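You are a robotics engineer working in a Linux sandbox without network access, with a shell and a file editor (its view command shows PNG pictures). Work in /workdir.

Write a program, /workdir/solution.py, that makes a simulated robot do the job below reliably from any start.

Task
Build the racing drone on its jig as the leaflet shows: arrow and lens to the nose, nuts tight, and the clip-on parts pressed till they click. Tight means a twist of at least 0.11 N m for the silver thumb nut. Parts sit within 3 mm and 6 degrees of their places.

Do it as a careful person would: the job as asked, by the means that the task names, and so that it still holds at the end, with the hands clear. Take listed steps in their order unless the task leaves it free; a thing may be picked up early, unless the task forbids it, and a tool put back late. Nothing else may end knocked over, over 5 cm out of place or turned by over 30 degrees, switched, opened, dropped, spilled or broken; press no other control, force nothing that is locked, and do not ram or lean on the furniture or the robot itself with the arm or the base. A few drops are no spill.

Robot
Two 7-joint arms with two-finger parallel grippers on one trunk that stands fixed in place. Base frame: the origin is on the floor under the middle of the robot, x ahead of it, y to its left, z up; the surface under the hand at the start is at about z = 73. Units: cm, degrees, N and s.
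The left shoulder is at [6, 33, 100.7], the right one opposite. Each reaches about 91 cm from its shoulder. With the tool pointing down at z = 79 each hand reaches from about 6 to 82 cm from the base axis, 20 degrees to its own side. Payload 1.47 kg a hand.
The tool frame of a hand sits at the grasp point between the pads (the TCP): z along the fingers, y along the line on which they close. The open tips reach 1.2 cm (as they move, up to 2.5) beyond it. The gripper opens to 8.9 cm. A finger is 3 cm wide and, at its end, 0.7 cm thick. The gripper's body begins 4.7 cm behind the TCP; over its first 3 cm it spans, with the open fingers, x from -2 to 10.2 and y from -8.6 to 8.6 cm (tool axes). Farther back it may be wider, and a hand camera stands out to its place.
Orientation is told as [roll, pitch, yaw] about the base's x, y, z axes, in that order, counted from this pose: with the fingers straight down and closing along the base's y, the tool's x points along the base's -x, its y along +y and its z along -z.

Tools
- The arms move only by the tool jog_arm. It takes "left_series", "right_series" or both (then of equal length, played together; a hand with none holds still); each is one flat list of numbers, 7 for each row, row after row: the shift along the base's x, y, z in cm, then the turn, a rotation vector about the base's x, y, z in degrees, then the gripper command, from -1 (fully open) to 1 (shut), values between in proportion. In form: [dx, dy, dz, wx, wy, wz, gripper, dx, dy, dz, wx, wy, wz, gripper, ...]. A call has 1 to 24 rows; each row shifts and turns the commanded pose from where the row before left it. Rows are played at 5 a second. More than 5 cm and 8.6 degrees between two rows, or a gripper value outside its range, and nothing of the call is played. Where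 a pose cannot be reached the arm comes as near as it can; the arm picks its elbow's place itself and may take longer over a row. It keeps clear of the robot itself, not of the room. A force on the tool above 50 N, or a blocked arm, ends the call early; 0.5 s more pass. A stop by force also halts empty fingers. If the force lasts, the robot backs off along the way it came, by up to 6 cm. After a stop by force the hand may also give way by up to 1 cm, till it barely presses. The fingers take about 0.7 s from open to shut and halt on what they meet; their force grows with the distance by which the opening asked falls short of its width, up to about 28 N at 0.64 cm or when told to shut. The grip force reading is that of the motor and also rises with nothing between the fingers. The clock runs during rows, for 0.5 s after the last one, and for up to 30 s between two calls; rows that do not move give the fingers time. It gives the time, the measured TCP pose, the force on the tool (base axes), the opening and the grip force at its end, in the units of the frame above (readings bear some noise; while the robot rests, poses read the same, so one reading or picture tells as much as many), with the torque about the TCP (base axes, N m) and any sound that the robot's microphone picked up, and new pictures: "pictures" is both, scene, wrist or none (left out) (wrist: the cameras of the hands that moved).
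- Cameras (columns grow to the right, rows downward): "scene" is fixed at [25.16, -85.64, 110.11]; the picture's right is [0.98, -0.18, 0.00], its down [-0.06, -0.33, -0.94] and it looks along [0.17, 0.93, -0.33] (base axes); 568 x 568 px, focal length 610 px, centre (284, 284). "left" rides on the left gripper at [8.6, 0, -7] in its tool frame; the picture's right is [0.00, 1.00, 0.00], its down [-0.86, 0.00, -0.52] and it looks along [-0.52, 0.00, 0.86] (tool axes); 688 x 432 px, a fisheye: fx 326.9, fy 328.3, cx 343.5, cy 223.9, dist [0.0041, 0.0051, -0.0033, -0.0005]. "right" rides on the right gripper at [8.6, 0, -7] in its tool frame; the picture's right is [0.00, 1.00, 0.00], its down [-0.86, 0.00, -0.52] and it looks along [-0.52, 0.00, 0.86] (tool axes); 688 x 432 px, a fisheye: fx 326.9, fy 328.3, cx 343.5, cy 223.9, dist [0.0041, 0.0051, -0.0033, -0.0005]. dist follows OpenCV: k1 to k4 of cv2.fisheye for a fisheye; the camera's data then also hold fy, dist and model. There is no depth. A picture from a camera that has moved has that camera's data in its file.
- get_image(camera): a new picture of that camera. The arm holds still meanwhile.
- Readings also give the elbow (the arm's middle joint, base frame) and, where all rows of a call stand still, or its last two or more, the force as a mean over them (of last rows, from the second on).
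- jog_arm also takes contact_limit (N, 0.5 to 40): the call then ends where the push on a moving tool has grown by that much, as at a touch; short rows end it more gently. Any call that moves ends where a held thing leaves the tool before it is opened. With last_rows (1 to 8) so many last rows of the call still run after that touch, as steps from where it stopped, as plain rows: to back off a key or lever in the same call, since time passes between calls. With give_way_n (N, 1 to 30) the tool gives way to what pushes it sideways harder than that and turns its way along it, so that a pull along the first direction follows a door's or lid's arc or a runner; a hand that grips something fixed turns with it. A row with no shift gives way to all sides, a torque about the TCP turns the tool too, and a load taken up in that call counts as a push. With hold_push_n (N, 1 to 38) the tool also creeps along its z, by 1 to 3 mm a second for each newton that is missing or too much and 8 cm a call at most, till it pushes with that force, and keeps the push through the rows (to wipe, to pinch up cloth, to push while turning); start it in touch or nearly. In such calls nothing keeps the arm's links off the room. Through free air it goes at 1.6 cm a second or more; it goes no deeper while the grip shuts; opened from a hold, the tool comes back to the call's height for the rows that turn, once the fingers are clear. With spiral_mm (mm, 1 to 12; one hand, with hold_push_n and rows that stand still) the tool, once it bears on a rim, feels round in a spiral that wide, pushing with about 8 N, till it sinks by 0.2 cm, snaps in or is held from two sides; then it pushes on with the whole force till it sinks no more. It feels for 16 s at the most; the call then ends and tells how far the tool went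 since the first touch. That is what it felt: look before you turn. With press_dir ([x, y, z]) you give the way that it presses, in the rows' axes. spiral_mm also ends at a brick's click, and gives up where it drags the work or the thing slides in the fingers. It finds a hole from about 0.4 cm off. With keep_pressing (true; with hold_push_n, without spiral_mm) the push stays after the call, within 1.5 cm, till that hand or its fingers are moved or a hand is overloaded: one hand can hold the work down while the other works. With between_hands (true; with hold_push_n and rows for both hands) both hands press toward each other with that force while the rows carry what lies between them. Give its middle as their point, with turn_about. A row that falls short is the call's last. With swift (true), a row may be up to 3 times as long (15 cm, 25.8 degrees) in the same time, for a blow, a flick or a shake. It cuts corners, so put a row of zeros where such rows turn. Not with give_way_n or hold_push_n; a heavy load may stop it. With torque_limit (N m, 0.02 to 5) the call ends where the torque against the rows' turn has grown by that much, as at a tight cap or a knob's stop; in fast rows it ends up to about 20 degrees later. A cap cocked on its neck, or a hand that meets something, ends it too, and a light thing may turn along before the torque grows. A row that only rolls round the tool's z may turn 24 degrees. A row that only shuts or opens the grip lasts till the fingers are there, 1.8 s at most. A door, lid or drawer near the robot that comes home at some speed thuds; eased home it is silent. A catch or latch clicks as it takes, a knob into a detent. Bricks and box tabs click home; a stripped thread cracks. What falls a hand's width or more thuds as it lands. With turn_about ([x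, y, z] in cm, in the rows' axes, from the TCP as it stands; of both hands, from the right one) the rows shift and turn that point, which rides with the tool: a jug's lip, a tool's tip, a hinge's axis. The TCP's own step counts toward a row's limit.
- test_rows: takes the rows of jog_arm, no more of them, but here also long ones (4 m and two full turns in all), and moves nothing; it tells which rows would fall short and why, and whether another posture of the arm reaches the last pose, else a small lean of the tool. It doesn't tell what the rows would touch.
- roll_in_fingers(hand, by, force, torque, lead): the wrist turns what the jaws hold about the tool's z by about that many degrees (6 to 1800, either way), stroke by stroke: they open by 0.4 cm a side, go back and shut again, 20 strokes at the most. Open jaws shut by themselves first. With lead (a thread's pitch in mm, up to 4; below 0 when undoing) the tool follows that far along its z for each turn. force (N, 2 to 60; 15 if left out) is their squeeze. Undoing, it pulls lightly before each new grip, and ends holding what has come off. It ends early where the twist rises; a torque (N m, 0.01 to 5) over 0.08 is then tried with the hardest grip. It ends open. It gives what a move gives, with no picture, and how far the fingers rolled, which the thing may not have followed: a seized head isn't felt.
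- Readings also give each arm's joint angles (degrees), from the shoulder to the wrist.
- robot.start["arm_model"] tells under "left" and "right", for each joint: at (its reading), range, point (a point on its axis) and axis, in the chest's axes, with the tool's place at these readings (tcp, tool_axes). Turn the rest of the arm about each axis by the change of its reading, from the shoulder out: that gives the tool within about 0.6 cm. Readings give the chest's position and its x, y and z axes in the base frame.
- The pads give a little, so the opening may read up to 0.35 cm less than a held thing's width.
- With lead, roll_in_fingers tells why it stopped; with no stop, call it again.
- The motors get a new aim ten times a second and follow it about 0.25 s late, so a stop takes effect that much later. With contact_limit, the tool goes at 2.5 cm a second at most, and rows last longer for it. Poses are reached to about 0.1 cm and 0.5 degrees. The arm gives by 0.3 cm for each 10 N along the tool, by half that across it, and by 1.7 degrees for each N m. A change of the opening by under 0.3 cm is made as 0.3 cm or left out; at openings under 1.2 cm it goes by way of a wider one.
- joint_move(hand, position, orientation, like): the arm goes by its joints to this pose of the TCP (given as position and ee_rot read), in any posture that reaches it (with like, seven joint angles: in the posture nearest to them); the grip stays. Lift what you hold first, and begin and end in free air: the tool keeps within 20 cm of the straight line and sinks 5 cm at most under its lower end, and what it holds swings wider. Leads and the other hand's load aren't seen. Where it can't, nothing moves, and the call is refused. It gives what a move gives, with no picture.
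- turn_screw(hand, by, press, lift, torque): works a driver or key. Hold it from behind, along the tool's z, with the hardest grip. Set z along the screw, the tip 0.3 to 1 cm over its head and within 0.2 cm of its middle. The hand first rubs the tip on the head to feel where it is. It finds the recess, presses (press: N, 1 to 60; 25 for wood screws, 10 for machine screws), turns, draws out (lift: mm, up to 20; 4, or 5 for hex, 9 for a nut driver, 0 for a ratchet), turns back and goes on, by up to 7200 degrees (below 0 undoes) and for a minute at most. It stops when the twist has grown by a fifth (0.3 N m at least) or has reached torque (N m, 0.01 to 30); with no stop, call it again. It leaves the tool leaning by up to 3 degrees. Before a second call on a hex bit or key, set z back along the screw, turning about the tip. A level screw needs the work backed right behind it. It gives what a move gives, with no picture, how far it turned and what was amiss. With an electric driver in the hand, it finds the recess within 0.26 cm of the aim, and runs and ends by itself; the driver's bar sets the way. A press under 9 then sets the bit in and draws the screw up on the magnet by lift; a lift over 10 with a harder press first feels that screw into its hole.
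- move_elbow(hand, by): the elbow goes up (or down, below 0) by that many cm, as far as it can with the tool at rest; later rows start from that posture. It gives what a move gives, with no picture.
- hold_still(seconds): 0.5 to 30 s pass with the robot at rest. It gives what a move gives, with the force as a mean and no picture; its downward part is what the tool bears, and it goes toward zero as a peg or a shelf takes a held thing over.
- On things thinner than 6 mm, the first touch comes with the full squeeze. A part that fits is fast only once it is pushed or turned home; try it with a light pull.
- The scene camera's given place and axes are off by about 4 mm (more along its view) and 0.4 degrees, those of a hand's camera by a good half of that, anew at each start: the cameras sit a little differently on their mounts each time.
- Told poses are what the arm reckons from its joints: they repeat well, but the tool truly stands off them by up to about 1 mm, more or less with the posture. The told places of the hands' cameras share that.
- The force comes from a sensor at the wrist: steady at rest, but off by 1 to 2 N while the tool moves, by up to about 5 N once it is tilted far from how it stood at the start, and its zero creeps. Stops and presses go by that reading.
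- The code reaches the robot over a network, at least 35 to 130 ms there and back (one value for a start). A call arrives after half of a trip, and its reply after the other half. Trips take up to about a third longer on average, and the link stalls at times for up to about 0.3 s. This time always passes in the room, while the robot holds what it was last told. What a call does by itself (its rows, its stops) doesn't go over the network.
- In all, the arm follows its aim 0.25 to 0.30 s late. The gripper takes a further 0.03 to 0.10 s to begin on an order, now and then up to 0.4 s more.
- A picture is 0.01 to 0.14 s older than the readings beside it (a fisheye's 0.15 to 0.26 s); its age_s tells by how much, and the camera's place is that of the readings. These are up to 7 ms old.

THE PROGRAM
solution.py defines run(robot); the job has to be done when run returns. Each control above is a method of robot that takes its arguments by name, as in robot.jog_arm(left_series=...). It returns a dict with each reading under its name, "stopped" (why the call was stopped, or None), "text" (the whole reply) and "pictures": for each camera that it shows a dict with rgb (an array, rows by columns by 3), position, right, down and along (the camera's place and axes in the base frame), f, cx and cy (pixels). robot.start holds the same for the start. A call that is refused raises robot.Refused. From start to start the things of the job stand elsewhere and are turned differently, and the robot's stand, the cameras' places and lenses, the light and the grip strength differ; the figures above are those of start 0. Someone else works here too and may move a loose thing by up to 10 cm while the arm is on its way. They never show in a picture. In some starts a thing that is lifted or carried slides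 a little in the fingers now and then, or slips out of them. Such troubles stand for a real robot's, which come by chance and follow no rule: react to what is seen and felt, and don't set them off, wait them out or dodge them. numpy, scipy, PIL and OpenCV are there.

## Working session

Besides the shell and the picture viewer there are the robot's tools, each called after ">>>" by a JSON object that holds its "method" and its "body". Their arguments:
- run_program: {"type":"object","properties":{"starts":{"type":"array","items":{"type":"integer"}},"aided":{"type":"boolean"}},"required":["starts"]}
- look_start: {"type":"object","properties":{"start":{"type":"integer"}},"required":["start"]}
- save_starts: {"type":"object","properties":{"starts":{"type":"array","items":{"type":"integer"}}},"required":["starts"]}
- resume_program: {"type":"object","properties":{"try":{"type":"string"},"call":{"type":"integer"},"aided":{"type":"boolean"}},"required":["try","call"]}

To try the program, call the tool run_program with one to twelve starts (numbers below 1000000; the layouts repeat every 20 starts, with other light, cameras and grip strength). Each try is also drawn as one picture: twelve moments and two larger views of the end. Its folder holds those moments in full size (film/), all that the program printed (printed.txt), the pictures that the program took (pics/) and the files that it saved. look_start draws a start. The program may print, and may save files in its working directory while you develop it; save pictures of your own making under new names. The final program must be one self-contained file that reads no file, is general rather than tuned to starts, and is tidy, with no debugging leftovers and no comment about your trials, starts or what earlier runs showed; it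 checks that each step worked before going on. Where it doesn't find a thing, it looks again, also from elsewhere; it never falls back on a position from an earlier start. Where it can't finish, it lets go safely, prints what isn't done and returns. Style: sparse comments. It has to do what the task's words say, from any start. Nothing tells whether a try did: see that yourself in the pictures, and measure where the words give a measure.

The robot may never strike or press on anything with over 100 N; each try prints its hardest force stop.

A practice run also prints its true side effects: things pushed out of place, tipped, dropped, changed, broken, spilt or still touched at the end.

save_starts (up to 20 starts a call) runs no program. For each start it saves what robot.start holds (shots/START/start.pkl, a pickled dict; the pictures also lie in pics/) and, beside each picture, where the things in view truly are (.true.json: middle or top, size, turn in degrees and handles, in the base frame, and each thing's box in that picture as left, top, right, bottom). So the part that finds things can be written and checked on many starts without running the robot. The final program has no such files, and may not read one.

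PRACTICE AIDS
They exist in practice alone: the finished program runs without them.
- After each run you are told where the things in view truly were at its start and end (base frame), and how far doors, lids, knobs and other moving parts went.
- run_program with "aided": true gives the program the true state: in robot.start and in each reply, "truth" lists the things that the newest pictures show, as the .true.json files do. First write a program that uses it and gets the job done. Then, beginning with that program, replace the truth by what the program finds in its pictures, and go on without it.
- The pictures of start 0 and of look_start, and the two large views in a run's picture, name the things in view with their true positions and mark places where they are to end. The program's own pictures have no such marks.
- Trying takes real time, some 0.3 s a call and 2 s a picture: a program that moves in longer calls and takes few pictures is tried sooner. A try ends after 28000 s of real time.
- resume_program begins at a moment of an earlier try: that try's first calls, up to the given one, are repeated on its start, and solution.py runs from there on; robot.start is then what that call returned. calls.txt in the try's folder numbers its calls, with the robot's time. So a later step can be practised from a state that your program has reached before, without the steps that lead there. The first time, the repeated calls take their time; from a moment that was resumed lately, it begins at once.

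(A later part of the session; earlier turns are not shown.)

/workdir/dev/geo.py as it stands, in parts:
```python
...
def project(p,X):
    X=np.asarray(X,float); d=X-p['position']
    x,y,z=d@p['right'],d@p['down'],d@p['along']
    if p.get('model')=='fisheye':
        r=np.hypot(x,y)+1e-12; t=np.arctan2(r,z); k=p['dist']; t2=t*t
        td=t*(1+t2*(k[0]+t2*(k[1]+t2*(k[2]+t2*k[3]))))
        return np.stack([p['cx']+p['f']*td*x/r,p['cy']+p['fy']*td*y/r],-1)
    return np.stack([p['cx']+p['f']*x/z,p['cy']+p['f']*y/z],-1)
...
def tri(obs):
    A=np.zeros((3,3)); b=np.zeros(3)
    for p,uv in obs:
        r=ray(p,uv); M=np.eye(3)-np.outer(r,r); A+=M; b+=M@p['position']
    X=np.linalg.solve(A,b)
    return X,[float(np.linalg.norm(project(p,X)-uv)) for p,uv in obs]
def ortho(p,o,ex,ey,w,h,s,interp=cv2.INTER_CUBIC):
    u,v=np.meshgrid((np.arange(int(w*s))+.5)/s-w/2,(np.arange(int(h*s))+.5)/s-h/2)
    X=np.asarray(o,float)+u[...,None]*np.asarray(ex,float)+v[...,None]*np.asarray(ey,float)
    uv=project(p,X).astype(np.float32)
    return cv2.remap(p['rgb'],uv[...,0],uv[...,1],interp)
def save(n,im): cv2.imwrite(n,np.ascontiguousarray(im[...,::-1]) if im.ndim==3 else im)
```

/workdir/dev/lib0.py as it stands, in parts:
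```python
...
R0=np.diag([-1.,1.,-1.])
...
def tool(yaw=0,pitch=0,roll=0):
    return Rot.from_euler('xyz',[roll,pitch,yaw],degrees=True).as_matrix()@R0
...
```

View /workdir/view/a.png

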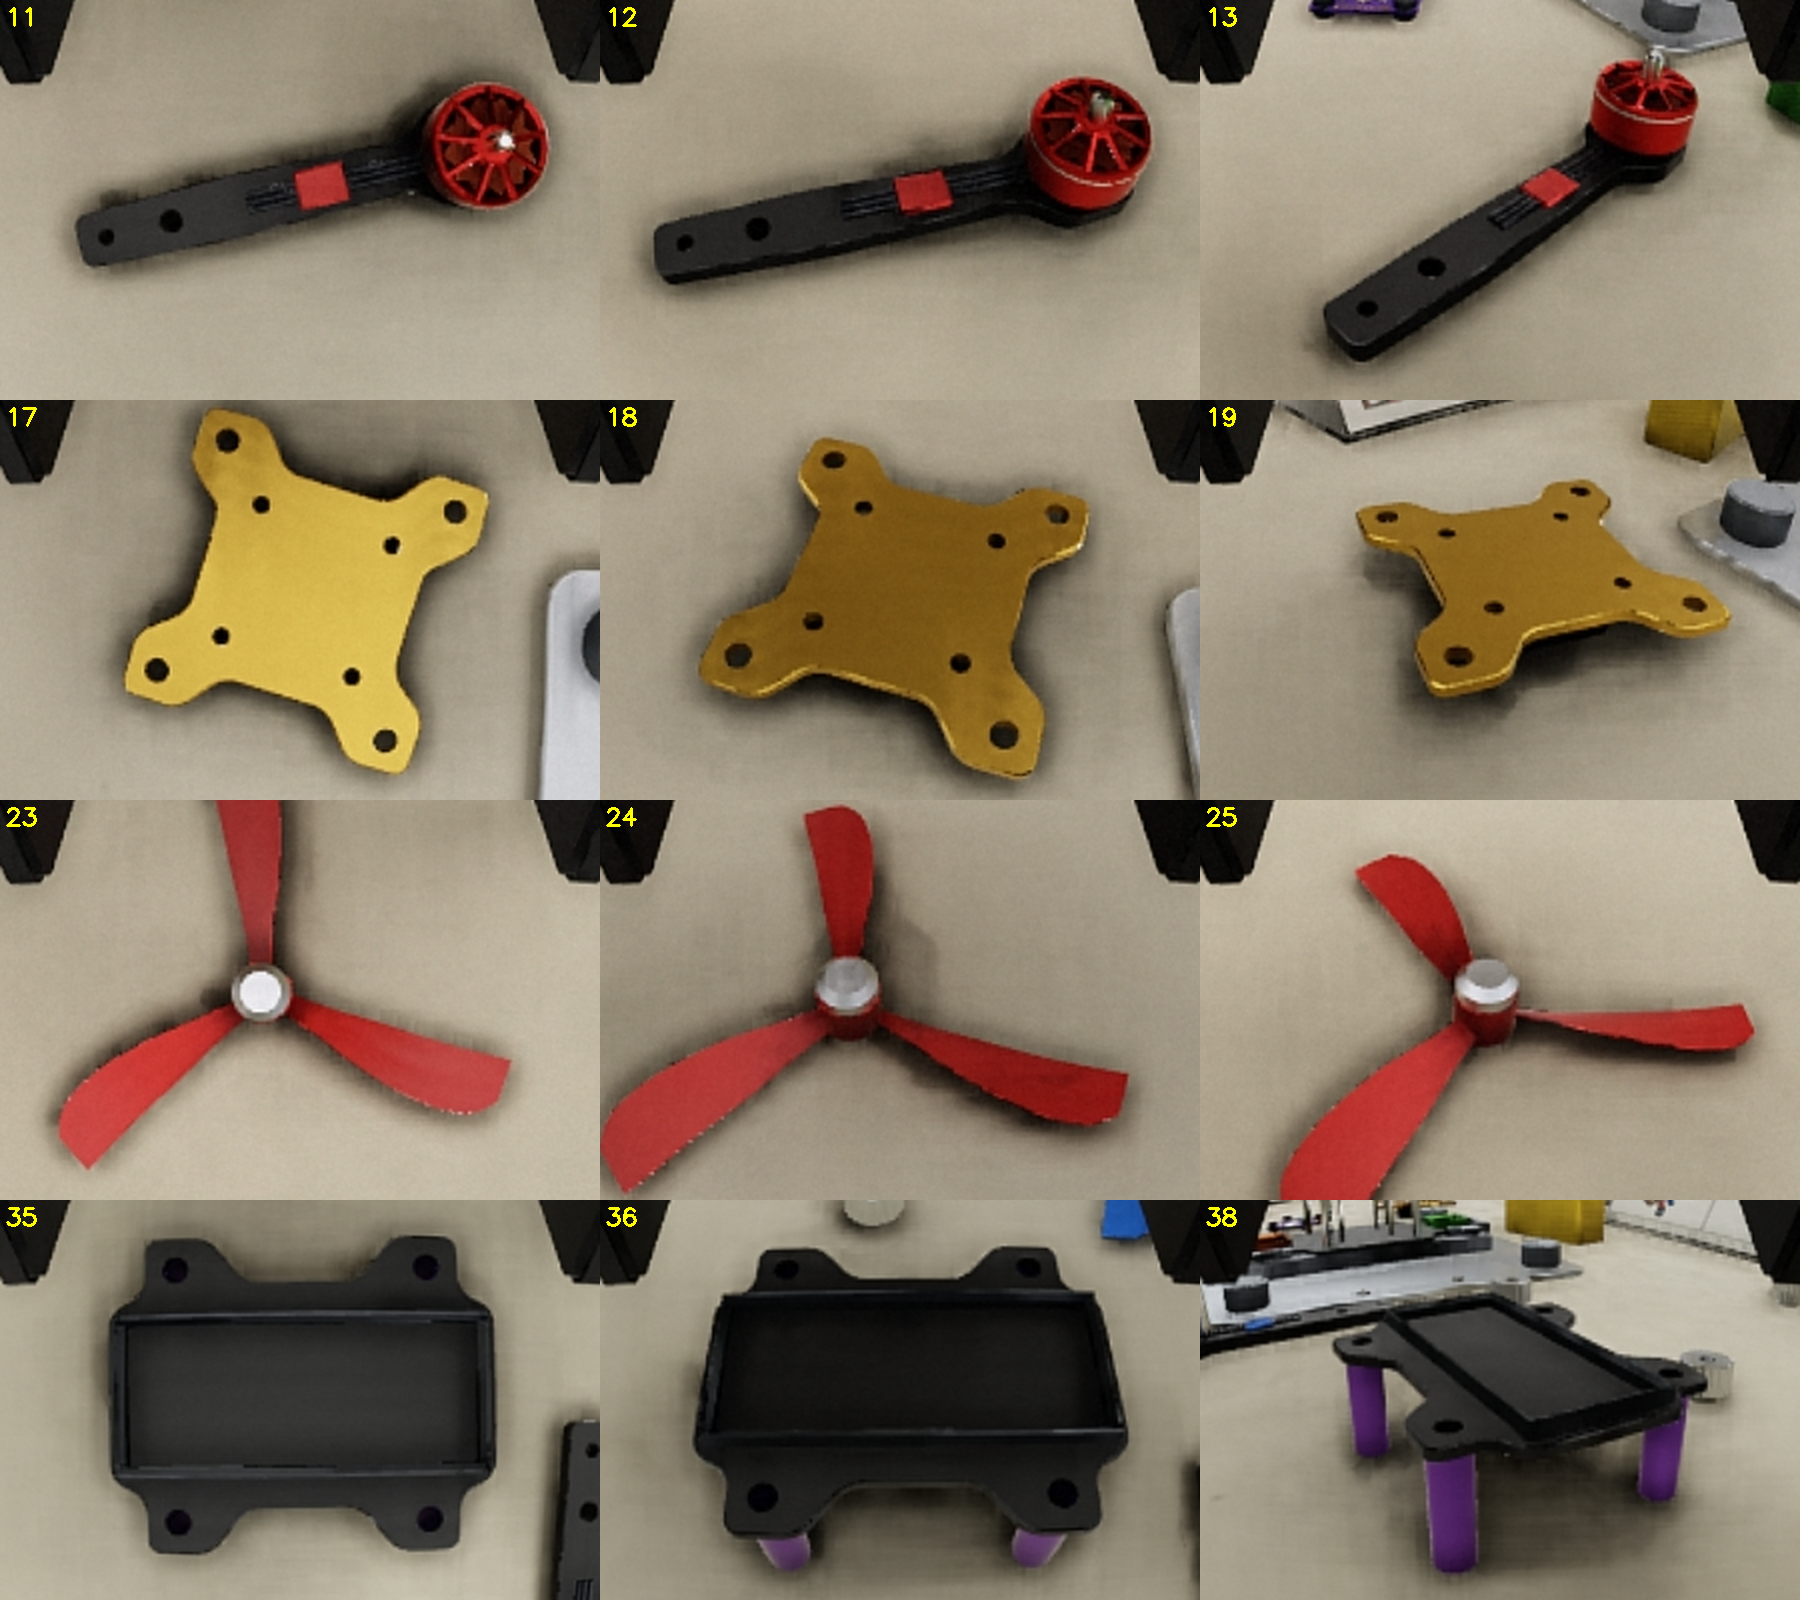

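View /workdir/view/b.png

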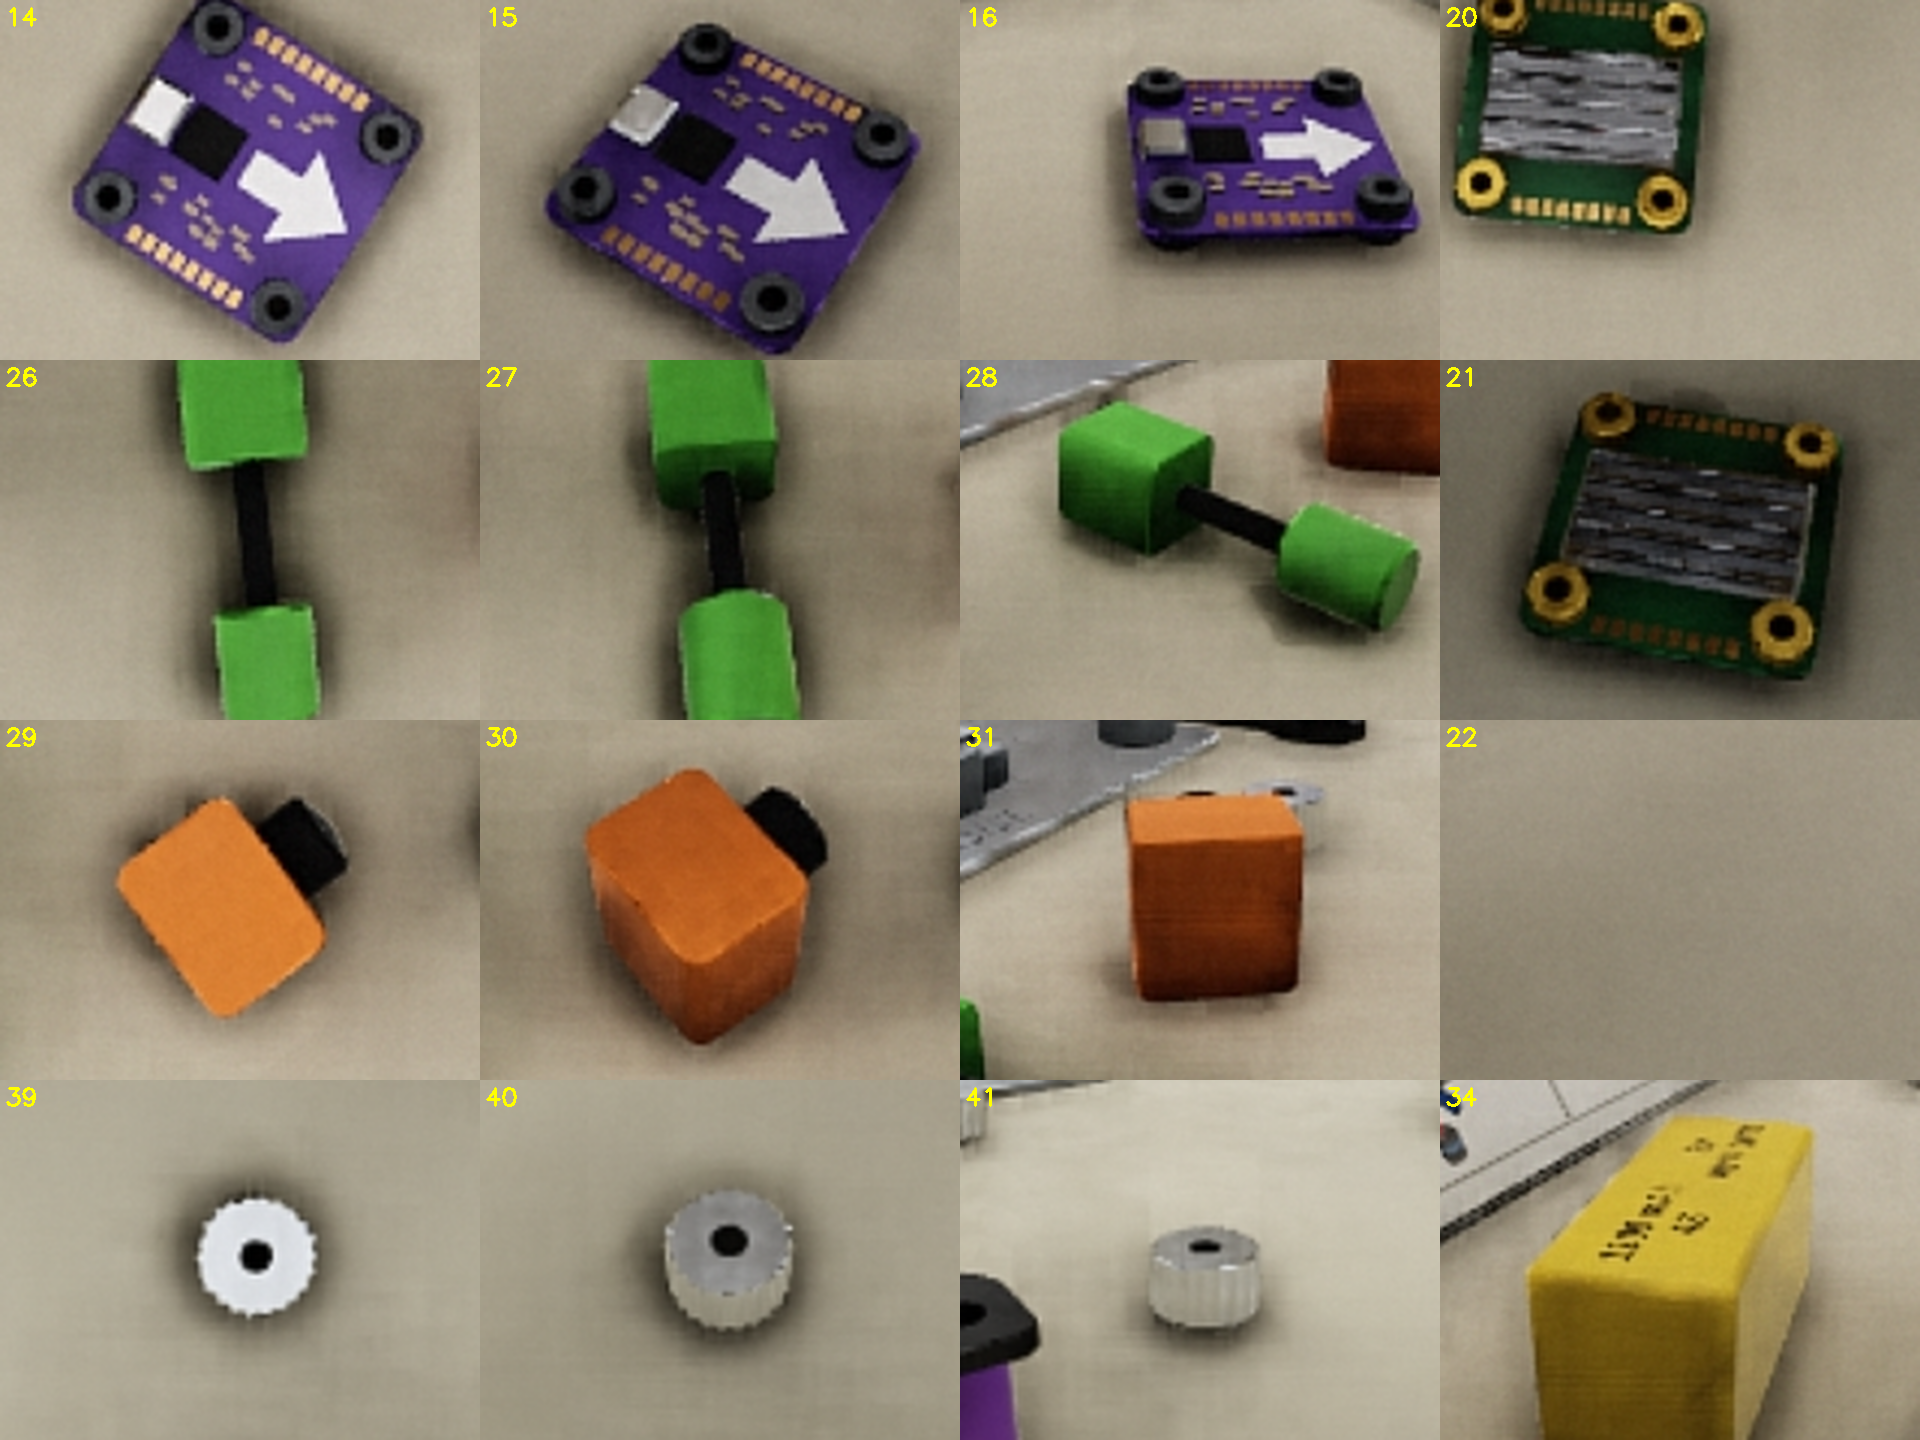

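```bash
cd /workdir; cat >> dev/geo.py <<'E'
def grid(im,w,h,s,step=1.0):
    im=im.copy()
    for k in np.arange(-np.floor(w/2/step),np.floor(w/2/step)+1)*step:
        x=int(round((k+w/2)*s-.5)); im[:,min(x,im.shape[1]-1)]=(im[:,min(x,im.shape[1]-1)]*.6+np.array([0,100,100])).astype(np.uint8)
        cv2.putText(im,'%g'%k,(x+2,12),0,.4,(0,255,255),1)
    for k in np.arange(-np.floor(h/2/step),np.floor(h/2/step)+1)*step:
        y=int(round((k+h/2)*s-.5)); im[min(y,im.shape[0]-1)]=(im[min(y,im.shape[0]-1)]*.6+np.array([0,100,100])).astype(np.uint8)
        cv2.putText(im,'%g'%(-k),(2,y-2),0,.4,(0,255,255),1)
    return im
E
python3 - <<'E'
import sys; sys.path.insert(0,'dev')
from geo import *
P=pickle.load(open('runs/004_start0/pics.pkl','rb'))
def uv(i,x,y):
    r=((0,1,2),(3,4,5),(6,9,10))
    return (P[i],np.array([194+(599-(x%600)+.5)/2-.5,104+(479-(y%480)+.5)/2-.5]))
pts={
'post FL tip':[uv(0,277,113),uv(1,880,67),uv(2,1481,76),uv(3,208,575),uv(4,788,590),uv(9,965,1038),uv(10,1611,1060)],
'post FR tip':[uv(0,482,113),uv(1,1073,70),uv(2,1655,74),uv(3,336,522),uv(4,886,519),uv(9,1124,1110),uv(10,1688,1182)],
'post NL tip':[uv(0,276,322),uv(1,878,235),uv(3,351,648),uv(4,974,643),uv(9,823,1105),uv(10,1415,1075)],
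'post NR tip':[uv(0,483,321),uv(1,1107,235),uv(2,1697,158),uv(3,471,573),uv(4,1045,554),uv(9,994,1210),uv(10,1433,1211)],
'pin FL tip':[uv(0,319,167),uv(1,922,151),uv(2,1519,154),uv(3,268,634),uv(4,852,647),uv(10,1577,1154)],
'pin NR tip':[uv(0,425,271),uv(1,1037,242),uv(2,1637,209),uv(3,411,638),uv(4,990,625),uv(10,1487,1243)],
'post FL base':[uv(1,884,176),uv(3,218,708),uv(4,805,728),uv(9,962,1202),uv(10,1599,1198)],
'post NR base':[uv(1,1072,321),uv(2,1679,314),uv(3,457,708),uv(4,1029,687),uv(9,981,1356),uv(10,1450,1361)],
'screw L far':[uv(0,107,152),uv(1,710,202),uv(2,1311,247),uv(3,68,842),uv(4,686,899),uv(10,1545,1126)],
'screw L near':[uv(0,107,293),uv(1,690,332),uv(2,1275,344),uv(3,167,949),uv(9,730,1188)],
'rest FL top':[uv(1,754,72),uv(2,1361,146),uv(9,938,1068),uv(10,1684,1105)],
'rest FR top':[uv(2,1734,146),uv(3,324,562),uv(4,845,561)],
'orange c':[uv(0,363,400),uv(1,981,421),uv(2,1592,391),uv(3,487,788),uv(4,1093,754),uv(9,813,1358),uv(10,1325,1288)],
'green c':[uv(0,363,45),uv(1,961,98),uv(2,1555,157),uv(3,222,632),uv(4,775,652),uv(9,1072,1158),uv(10,1726,1236)],
}
for k,o in pts.items():
    X,e=tri(o); print(k,X.round(2),np.round(e,1))
E
```

```text
post FL tip [51.14 15.62 79.86] [1.6 0.7 2.1 2.  1.6 1.2 3.5]
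post FR tip [51.16 10.32 79.9 ] [2.4 0.4 1.3 2.1 0.9 0.8 3. ]
post NL tip [45.85 15.62 79.91] [3.4 0.7 3.1 3.7 1.  3.8]
post NR tip [45.84 10.34 79.91] [3.1 0.3 2.6 0.9 2.3 0.7 3.3]
pin FL tip [49.98 14.46 77.74] [1.7 0.4 1.3 1.3 2.1 2.9]
pin NR tip [46.98 11.44 77.71] [3.2 0.9 2.1 1.8 2.5 4.8]
post FL base [51.19 15.49 74.74] [ 2.6  1.7  1.2 10.6  7.5]
post NR base [45.75 10.17 75.1 ] [2.3 3.  3.  2.5 3.6 5.5]
screw L far [51.01 21.87 73.59] [1.7 0.6 1.2 2.  1.9 2.6]
screw L near [46.06 21.84 73.57] [1.4 0.4 1.5 1.8 1.9]
rest FL top [56.3  20.83 74.89] [1.4 1.2 2.6 2.4]
rest FR top [56.3   5.09 74.79] [0.2 0.9 0.7]
orange c [42.78 12.93 75.4 ] [1.6 1.  3.3 1.8 1.8 1.4 2.7]
green c [54.29 12.97 75.33] [1.4 0.5 1.  1.8 2.1 2.1 3.8]
```

```bash
cd /workdir; cat >> dev/geo.py <<'E'
def corrected(p,c):
    q=dict(p); M=np.stack([p['right'],p['down'],p['along']],1)
    U,_,V=np.linalg.svd(M); M=U@V
    q['position']=p['position']+M@c[:3]; M=M@Rot.from_rotvec(c[3:],degrees=True).as_matrix()
    q['right'],q['down'],q['along']=M.T
    return q
E
cat > dev/ba0.py <<'E'
import sys; sys.path.insert(0,'dev')
from geo import *
from scipy.optimize import least_squares
P=pickle.load(open('runs/004_start0/pics.pkl','rb'))
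def uv(i,x,y): return (i,np.array([194+(599-(x%600)+.5)/2-.5,104+(479-(y%480)+.5)/2-.5]))
pts={
'post FL tip':[uv(0,277,113),uv(1,880,67),uv(2,1481,76),uv(3,208,575),uv(4,788,590),uv(9,965,1038),uv(10,1611,1060)],
'post FR tip':[uv(0,482,113),uv(1,1073,70),uv(2,1655,74),uv(3,336,522),uv(4,886,519),uv(9,1124,1110),uv(10,1688,1182)],
'post NL tip':[uv(0,276,322),uv(1,878,235),uv(3,351,648),uv(4,974,643),uv(9,823,1105),uv(10,1415,1075)],
'post NR tip':[uv(0,483,321),uv(1,1107,235),uv(2,1697,158),uv(3,471,573),uv(4,1045,554),uv(9,994,1210),uv(10,1433,1211)],
'pin FL tip':[uv(0,319,167),uv(1,922,151),uv(2,1519,154),uv(3,268,634),uv(4,852,647),uv(10,1577,1154)],
'pin NR tip':[uv(0,425,271),uv(1,1037,242),uv(2,1637,209),uv(3,411,638),uv(4,990,625),uv(10,1487,1243)],
'screw L far':[uv(0,107,152),uv(1,710,202),uv(2,1311,247),uv(3,68,842),uv(4,686,899),uv(10,1545,1126)],
'screw L near':[uv(0,107,293),uv(1,690,332),uv(2,1275,344),uv(3,167,949),uv(9,730,1188)],
'rest FL top':[uv(1,754,72),uv(2,1361,146),uv(9,938,1068),uv(10,1684,1105)],
'rest FR top':[uv(2,1734,146),uv(3,324,562),uv(4,845,561)],
'orange c':[uv(0,363,400),uv(1,981,421),uv(2,1592,391),uv(3,487,788),uv(4,1093,754),uv(9,813,1358),uv(10,1325,1288)],
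'green c':[uv(0,363,45),uv(1,961,98),uv(2,1555,157),uv(3,222,632),uv(4,775,652),uv(9,1072,1158),uv(10,1726,1236)],
}
def res(c):
    out=[c[:3]/.3,c[3:]/.3]
    for o in pts.values():
        oo=[(corrected(P[i],c),u) for i,u in o]; X,_=tri(oo)
        out+=[project(p,X)-u for p,u in oo]
    return np.concatenate(out)
c=least_squares(res,np.zeros(6)).x; print(c.round(3))
for k,o in pts.items():
    X,e=tri([(corrected(P[i],c),u) for i,u in o]); print(k,X.round(2),np.round(e,1))
np.save('dev/c0.npy',c)
p=corrected(P[0],c)
a=grid(ortho(p,[48.5,13,75.0],[1,0,0],[0,-1,0],22,21,60),22,21,60)
save('view/a.png',a)
E
python3 dev/ba0.py
```

```text
[ 0.139 -0.142 -0.174  0.124  0.067  0.12 ]
post FL tip [51.13 15.79 79.7 ] [1.6 0.5 1.8 0.5 1.  0.5 1.8]
post FR tip [51.17 10.39 79.71] [0.2 0.2 0.9 0.7 1.1 0.7 1. ]
post NL tip [45.76 15.79 79.76] [1.2 0.9 0.7 1.1 0.2 1.9]
post NR tip [45.75 10.42 79.74] [0.6 0.2 2.1 1.7 1.1 1.8 1.1]
pin FL tip [49.95 14.61 77.56] [0.6 0.8 1.1 1.6 0.7 0.6]
pin NR tip [46.92 11.54 77.52] [0.8 1.1 1.7 0.3 0.4 1.8]
screw L far [50.99 22.12 73.38] [0.4 0.3 1.1 0.3 1.  0.6]
screw L near [45.93 22.09 73.4 ] [0.4 0.2 1.2 1.  0.5]
rest FL top [56.36 21.07 74.6 ] [1.  0.5 2.6 1.9]
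rest FR top [56.56  5.02 74.49] [0.3 0.8 1.1]
orange c [42.64 13.04 75.18] [0.7 0.8 2.4 1.  1.5 0.4 0.4]
green c [54.35 13.08 75.07] [0.9 0.3 0.7 0.7 0.4 1.9 2.4]
```

View /workdir/view/a.png

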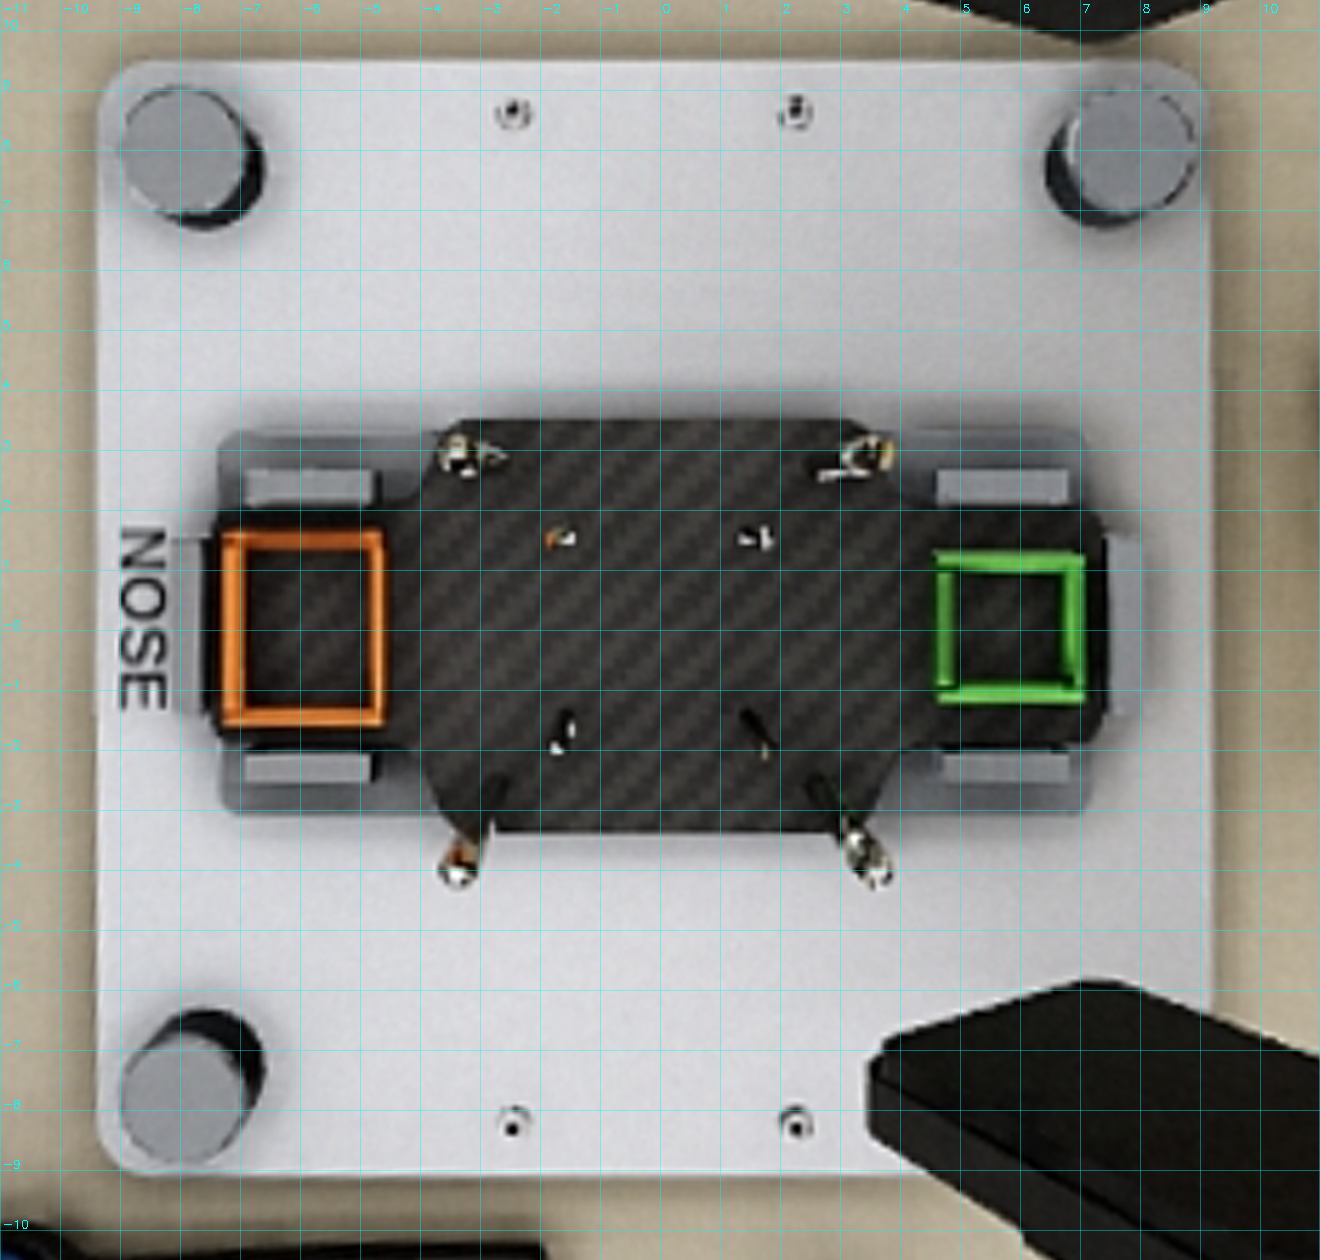

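```bash
cd /workdir; python3 - <<'E'
import sys; sys.path.insert(0,'dev')
from geo import *
from collections import defaultdict
D=defaultdict(list)
for i in range(20):
    names={}
    for c in ['scene','left','right']:
        for t in json.load(open(f'shots/{i}/pics/000_{c}.true.json'))['things']:
            names[(t['name'],tuple(t['centre']))]=t
    for t in names.values(): D[t['name']].append(t)
for k,v in D.items():
    c=np.array([t['centre'] for t in v])
    print(k,len(v),c.min(0),c.max(0),set(tuple(t['size']) for t in v),set(t['tilt'] for t in v))
    print('   yaw',sorted(int(t['yaw']) for t in v) if 'nut' not in k else '')
P=pickle.load(open('runs/004_start0/pics.pkl','rb')); c=np.load('dev/c0.npy')
def o(i,ctr,yaw,w,h,s=90,c=c):
    a=np.radians(yaw); ex=[np.cos(a),np.sin(a),0]; ey=[np.sin(a),-np.cos(a),0]
    return grid(ortho(corrected(P[i],c),ctr,ex,ey,w,h,s),w,h,s,.5)
a=o(11,[34,32,73.5],-77,13,4,130)
b=np.hstack([o(17,[57.9,29.1,74.5],-107,8,8,105),o(35,[44.7,-13,76.0],-179+90,9,8,105,c=np.zeros(6))])
W=max(a.shape[1],b.shape[1])
save('view/a.png',np.vstack([np.pad(x,((0,0),(0,W-x.shape[1]),(0,0))) for x in (a,b)]))
E
```

```text
red motor arm 40 [25.2  0.2 74.5] [75.  40.7 74.5] {(11.3, 2.8, 3.1)} {0}
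   yaw [-180, -176, -162, -161, -139, -117, -108, -95, -91, -86, -84, -77, -65, -64, -1, 46, 54, 55, 55, 63, 67, 69, 74, 82, 82, 84, 86, 86, 87, 89, 89, 90, 93, 99, 103, 113, 115, 116, 122, 147]
blue motor arm 40 [ 24.  -27.6  74.5] [82.1  0.9 74.5] {(11.3, 2.8, 3.1)} {0}
   yaw [-180, -178, -178, -177, -113, -109, -104, -102, -101, -97, -97, -93, -92, -91, -91, -90, -88, -88, -87, -82, -82, -81, -79, -75, -71, -39, -13, 55, 55, 59, 70, 72, 81, 92, 99, 122, 139, 175, 178, 179]
gold clamp plate 20 [49.4 18.  74.3] [73.  37.3 74.3] {(6.8, 6.8, 0.3)} {0}
   yaw [-123, -112, -107, -104, -103, -102, -95, -93, -91, -90, -89, -89, -87, -85, -78, -77, -76, -73, -70, -68]
green speed board 20 [25.2 -3.1 73.4] [74.6 53.6 73.4] {(4.1, 4.1, 0.8)} {0}
   yaw [-160, -108, -85, -60, -57, -18, -7, 3, 14, 52, 65, 68, 98, 100, 147, 154, 160, 161, 169, 180]
purple flight board 20 [27.1  1.5 73.4] [80.8 51.6 73.4] {(4.1, 4.1, 0.8)} {0}
   yaw [-178, -150, -146, -99, -91, -81, -71, -61, -49, -38, -33, -32, -17, 1, 23, 87, 92, 92, 101, 119]
drone top deck 20 [ 27.5 -44.8  74.7] [71.4 -3.2 74.7] {(6.8, 8.4, 3.5)} {0}
   yaw [-179, -161, -142, -129, -108, -90, -88, -79, -72, -41, -25, -4, 15, 17, 50, 67, 78, 78, 89, 158]
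orange camera pod 20 [ 22.5 -25.2  74.3] [60.4 36.6 74.3] {(2.6, 3.0, 2.7)} {0}
   yaw [-160, -124, -117, -94, -82, -40, -25, -15, -13, 8, 17, 37, 49, 75, 76, 79, 97, 113, 127, 144]
green antenna mount 20 [ 25.1 -32.4  73.9] [59.8 31.2 74. ] {(1.8, 1.8, 6.0)} {88, 92}
   yaw [-174, -157, -150, -138, -128, -101, -80, -74, -39, -6, 42, 46, 52, 59, 113, 128, 163, 165, 168, 175]
silver thumb nut 80 [ 25.4 -52.   73.6] [82.8 25.8 73.6] {(1.8, 1.8, 1.3)} {0}
   yaw 
yellow clip-in battery 20 [ 28.1 -16.9  74.6] [80.  38.5 74.6] {(2.9, 7.4, 3.2)} {0}
   yaw [-165, -120, -100, -88, -86, -8, -7, 9, 14, 27, 50, 61, 94, 99, 106, 161, 168, 173, 176, 177]
red quick-release propeller 20 [29.8 32.9 73.8] [53.3 55.6 73.8] {(11.4, 10.6, 1.6)} {0}
   yaw [-179, -142, -126, -114, -101, -98, -83, -79, -77, -69, -46, -19, -14, -8, 19, 46, 47, 106, 139, 161]
```

View /workdir/view/a.png

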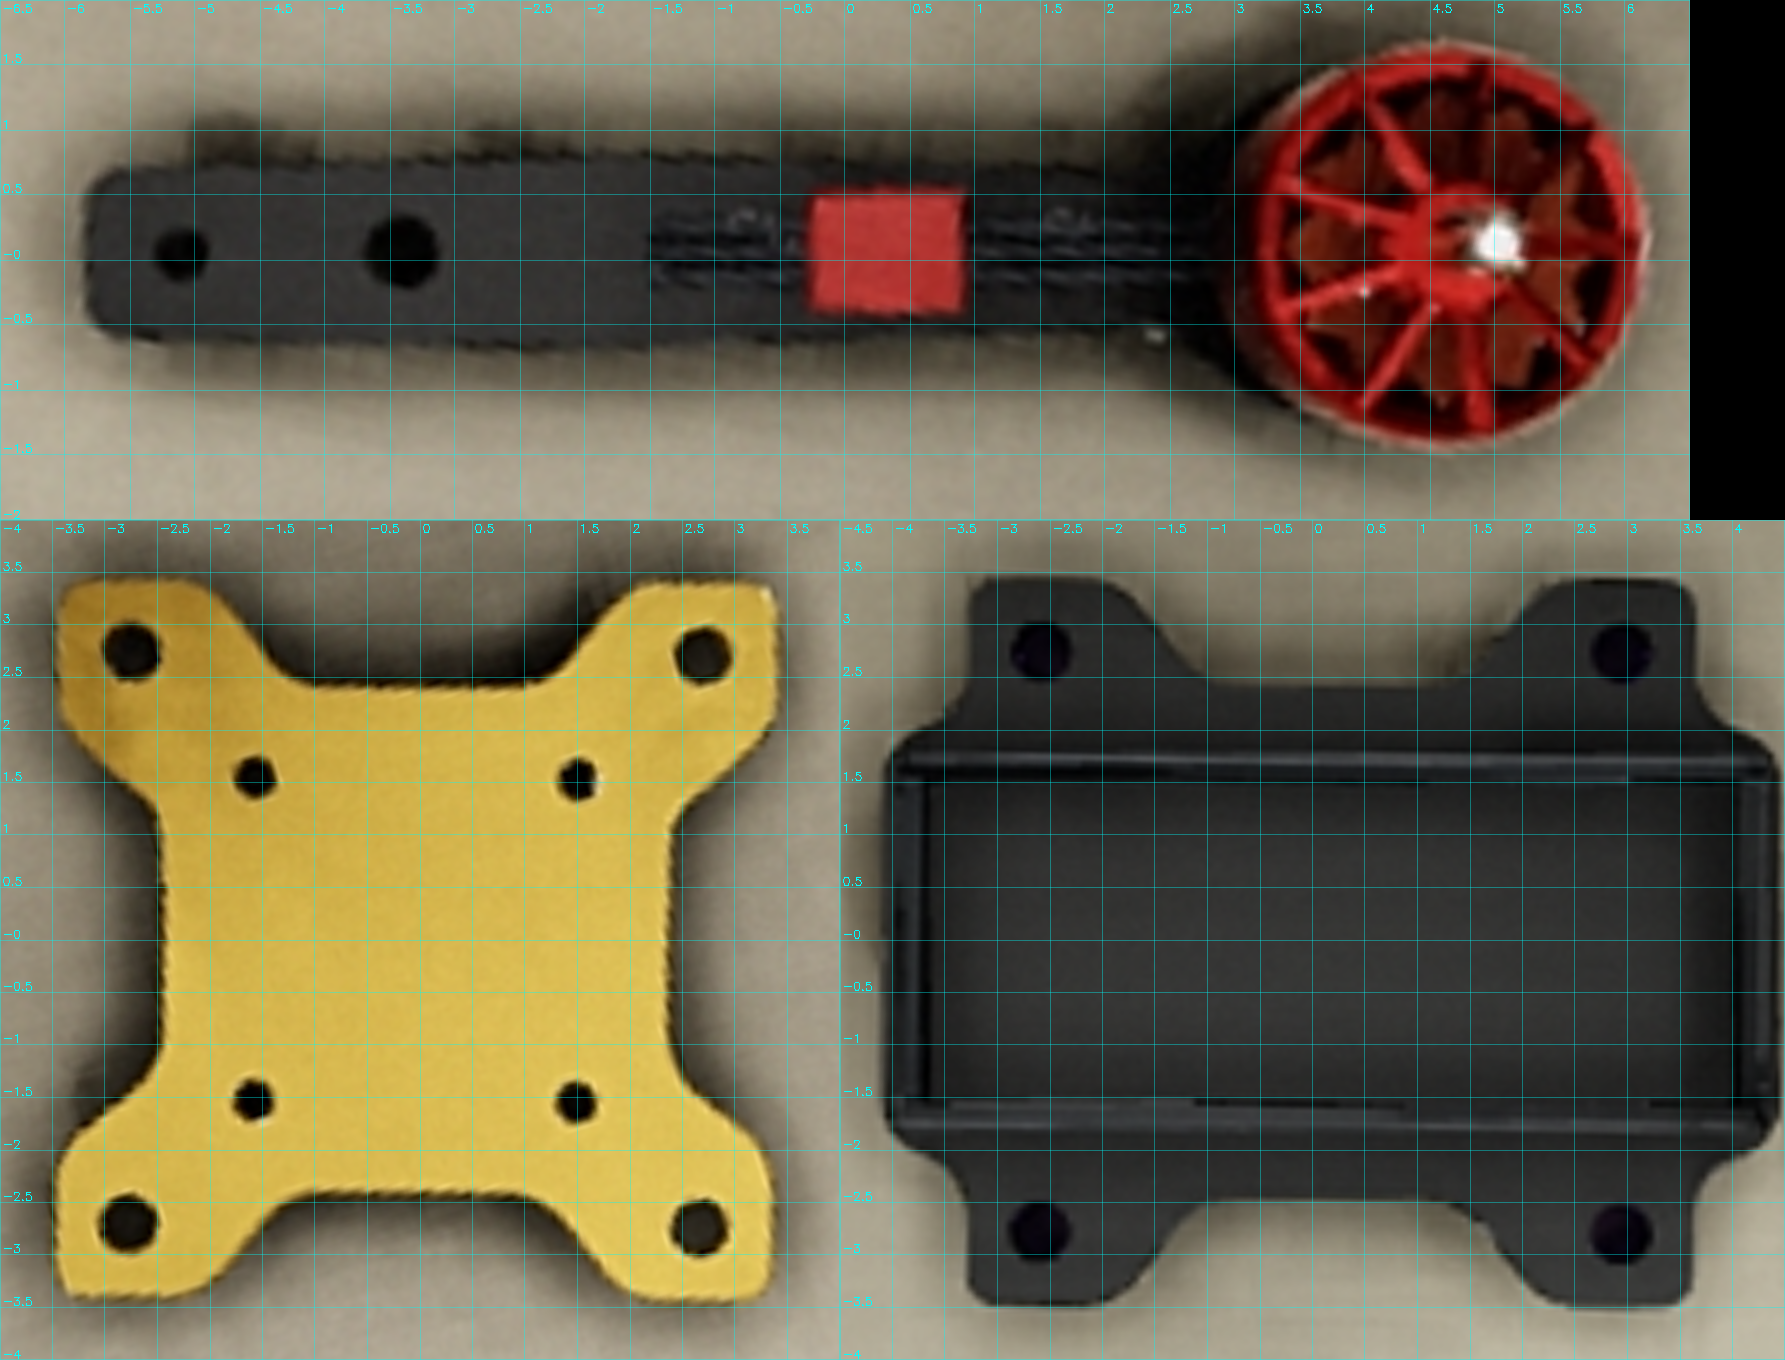

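```bash
cd /workdir; cat >> dev/lib0.py <<'E'
class Kin:
    def __init__(s,start,h):
        m=start['arm_model'][h]; C=np.array(start['chest axes'],float).T; o=np.array(start['chest position'],float)
        s.at=np.array(m['at']); s.lim=np.array(m['range']); s.pt=np.array(m['point'])@C.T+o; s.ax=np.array(m['axis'])@C.T
        s.ax/=np.linalg.norm(s.ax,axis=1)[:,None]
        s.tcp=C@np.array(m['tcp'])+o; s.R=Rot.from_matrix(C@np.array(m['tool_axes']).T).as_matrix()
    def fk(s,q):
        R=np.eye(3); t=np.zeros(3); pts=[]; axs=[]
        Rs=Rot.from_rotvec(s.ax*(np.asarray(q)-s.at)[:,None],degrees=True).as_matrix()
        for i in range(7):
            pts.append(R@s.pt[i]+t); axs.append(R@s.ax[i])
            t=t+R@(s.pt[i]-Rs[i]@s.pt[i]); R=R@Rs[i]
        return R@s.tcp+t,R@s.R,np.array(pts),np.array(axs)
    def ik(s,p,R,q,free=(0,1,3,4,5,6)):
        q=np.array(q,float); free=list(free)
        for _ in range(60):
            x,M,pts,axs=s.fk(q)
            e=np.r_[p-x,20*Rot.from_matrix(R@M.T).as_rotvec()]
            if np.abs(e).max()<.01: break
            J=np.vstack([np.cross(axs,x-pts).T,20*axs.T])[:,free]
            d=np.degrees(J.T@np.linalg.solve(J@J.T+.5*np.eye(6),e))
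            q[free]+=d*min(1,25/np.abs(d).max())
        q[6]=(q[6]+180)%360-180
        return q,np.abs(e).max()
def rpy(R): return [float(v) for v in Rot.from_matrix(R@R0).as_euler('xyz',degrees=True)]
E
python3 - <<'E'
import sys; sys.path.insert(0,'dev')
from lib0 import *
s=pickle.load(open('shots/0/start.pkl','rb'))
np.set_printoptions(precision=1,suppress=True,linewidth=150)
for h in ('left','right'):
    k=Kin(s,h)
    for q in ([0,0,0,90,0,90,0],[30,0,0,90,0,90,0],[0,30,0,90,0,60,30]):
        x,R,pts,_=k.fk(q); print(h,q,x,np.array(rpy(R)),pts[3],pts[4])
    for p in ([48,13,78],[25,20,76],[82,30,76],[82,0,76],[60,-50,76],[48,13,95]):
        print(p,k.ik(np.array(p,float),tool(180),[0,0,0,90,0,90,0]))
E
```

```text
left [0, 0, 0, 90, 0, 90, 0] [ 53.1  33.  113.1] [   0.   -0. -180.] [ 11.2  33.  130. ] [ 45.5  33.  137.8]
left [30, 0, 0, 90, 0, 90, 0] [ 46.8   9.5 113.1] [  0.  -0. 150.] [ 10.5  30.4 130. ] [ 40.2  13.3 137.8]
left [0, 30, 0, 90, 0, 60, 30] [66.3 33.  88.4] [  -0.   -0. -150.] [ 25.2  33.  123.5] [ 58.7  33.  113. ]
[48, 13, 78] (array([ 25.5,  17.3,   0. , 129.6,   0. ,  33.1,  25.5]), np.float64(9.573767290760316e-05))
[25, 20, 76] (array([ 34.4, -16.8,   0. , 177. ,  -0. ,  19.8,  34.4]), np.float64(2.899645105717746e-05))
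[82, 30, 76] (array([ 2.3, 77.5,  0. , 27.3,  0. , 74.3,  2.3]), np.float64(3.9927281199086053))
[82, 0, 76] (array([23.5, 80.1,  0. , 23.8,  0. , 69.3, 23.5]), np.float64(7.357847646682259))
[60, -50, 76] (array([56.9, 69.8,  0. , 43.2, -0. , 59.6, 56.9]), np.float64(19.865259770564222))
[48, 13, 95] (array([ 25.5,   0.2,   0. , 119.6,  -0. ,  60.2,  25.5]), np.float64(0.00017524281693681587))
right [0, 0, 0, 90, 0, 90, 0] [ 53.1 -33.  113.1] [   0.    0. -180.] [ 11.3 -33.  130. ] [ 45.5 -33.  137.8]
right [30, 0, 0, 90, 0, 90, 0] [ 46.8  -9.4 113.1] [   0.    0. -150.] [ 10.6 -30.4 130. ] [ 40.2 -13.2 137.8]
right [0, 30, 0, 90, 0, 60, 30] [ 66.3 -33.   88.4] [  0.   0. 150.] [ 25.2 -33.  123.5] [ 58.7 -33.  113. ]
[48, 13, 78] (array([47.6, 42.1,  0. , 88.2,  0. , 49.7, 47.6]), np.float64(0.007838932704554935))
[25, 20, 76] (array([ 70.3,  34.2,   0. , 106. ,   0. ,  39.9,  70.3]), np.float64(4.1226141662607156e-05))
[82, 30, 76] (array([39.6, 82.7,  0. , 22.1, -0. , 57. , 39.7]), np.float64(15.113983737365672))
[82, 0, 76] (array([23.4, 80.1,  0. , 23.8, -0. , 69.2, 23.5]), np.float64(7.303384019858697))
[60, -50, 76] (array([-17.5,  34.6,   0. , 105.2,   0. ,  40.2, -17.5]), np.float64(5.508872295792506e-05))
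[48, 13, 95] (array([47.6, 31.3,  0. , 76.9,  0. , 71.8, 47.6]), np.float64(0.00020506704030575696))
```

```bash
cd /workdir; python3 - <<'E'
import sys; sys.path.insert(0,'dev')
from geo import *
from lib0 import *
for i in range(20):
    T=json.load(open(f'shots/{i}/pics/000_scene.true.json'))['things']
    names={}
    for c in ['scene','left','right']:
        for t in json.load(open(f'shots/{i}/pics/000_{c}.true.json'))['things']:
            names[(t['name'],tuple(t['centre']))]=t
    for t in names.values():
        c=t['centre']; dl=np.hypot(c[0]-6,c[1]-33); dr=np.hypot(c[0]-6,c[1]+33)
        if min(dl,dr)>67 or min(dl,dr)<25: print(i,t['name'],c,t['yaw'],round(dl,1),round(dr,1))
s=pickle.load(open('shots/0/start.pkl','rb')); k=Kin(s,'left')
np.set_printoptions(precision=1,suppress=True,linewidth=150)
for lean in (0,5,10,15,20,30):
    for d in np.arange(66,95,.5):
        q,e=k.ik(np.array([6+d,33,75.6]),tool(180)@Rot.from_euler('y',-lean,degrees=True).as_matrix(),[0,60,0,60,0,60,0])
        if e>.05: break
        q0=q
    print(lean,d,q0,k.fk(q0)[1][:,2])
E
```

```text
0 red motor arm [75.0, 40.7, 74.5] -65.0 69.4 101.0
1 green speed board [68.4, -3.1, 73.4] 52.0 72.1 69.2
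1 silver thumb nut [71.6, -11.7, 73.6] 2.0 79.4 69.0
1 silver thumb nut [71.1, -16.4, 73.6] -46.0 81.7 67.2
2 blue motor arm [25.1, -20.7, 74.5] -79.0 57.0 22.7
2 red motor arm [28.5, 33.2, 74.5] 87.0 22.5 69.9
3 blue motor arm [26.1, -19.0, 74.5] -82.0 55.7 24.5
6 green speed board [25.2, 18.3, 73.4] 180.0 24.2 54.8
7 red motor arm [30.0, 30.9, 74.5] -108.0 24.1 68.3
8 red motor arm [25.9, 31.4, 74.5] 86.0 20.0 67.4
8 green antenna mount [25.1, 21.0, 73.9] 59.0 22.6 57.3
9 gold clamp plate [73.0, 29.0, 74.3] -93.0 67.1 91.3
9 purple flight board [80.8, 21.4, 73.4] 92.0 75.7 92.5
9 drone top deck [71.4, -10.5, 74.7] -88.0 78.5 69.2
9 silver thumb nut [79.8, 1.4, 73.6] -75.0 80.3 81.4
9 yellow clip-in battery [80.0, 10.8, 74.6] 99.0 77.3 86.0
10 silver thumb nut [28.7, -42.5, 73.6] 60.0 78.8 24.6
11 orange camera pod [24.0, -25.2, 74.3] -13.0 60.9 19.6
12 blue motor arm [24.5, -20.2, 74.5] -101.0 56.3 22.5
12 red motor arm [29.5, 27.9, 74.5] -162.0 24.0 65.3
13 red motor arm [30.4, 35.0, 74.5] 67.0 24.5 72.2
13 silver thumb nut [65.5, 1.4, 73.6] -74.0 67.4 68.7
14 red motor arm [29.6, 25.4, 74.5] -91.0 24.8 63.0
15 silver thumb nut [82.8, -18.2, 73.6] 130.0 92.3 78.2
15 silver thumb nut [67.9, -4.2, 73.6] 168.0 72.2 68.3
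17 silver thumb nut [67.7, -0.5, 73.6] 66.0 70.2 69.7
18 red motor arm [74.0, 22.3, 74.5] 115.0 68.8 87.6
18 blue motor arm [82.1, -18.9, 74.5] -177.0 92.1 77.4
18 green speed board [74.6, 32.7, 73.4] 3.0 68.6 95.0
18 silver thumb nut [72.3, -11.6, 73.6] -80.0 79.9 69.7
18 silver thumb nut [72.3, -15.7, 73.6] 34.0 82.3 68.5
18 yellow clip-in battery [74.5, 2.4, 74.6] 106.0 75.0 77.1
19 red motor arm [29.4, 31.5, 74.5] -84.0 23.4 68.6
19 silver thumb nut [67.8, -6.0, 73.6] -5.0 73.1 67.4
0 73.0 [ 0.  80.2  0.  22.9  0.  76.8  0. ] [ 0. -0. -1.]
5 70.5 [ 0.  73.8  0.  33.8  0.  77.4  0. ] [-0.1 -0.  -1. ]
10 68.5 [ 0.  76.4  0.  28.4  0.  85.2  0. ] [-0.2 -0.  -1. ]
15 66.0 [ 0.  76.4  0.  28.4  0.  85.2  0. ] [-0.2 -0.  -1. ]
20 66.0 [ 0.  76.4  0.  28.4  0.  85.2  0. ] [-0.2 -0.  -1. ]
30 66.0 [ 0.  76.4  0.  28.4  0.  85.2  0. ] [-0.2 -0.  -1. ]
```

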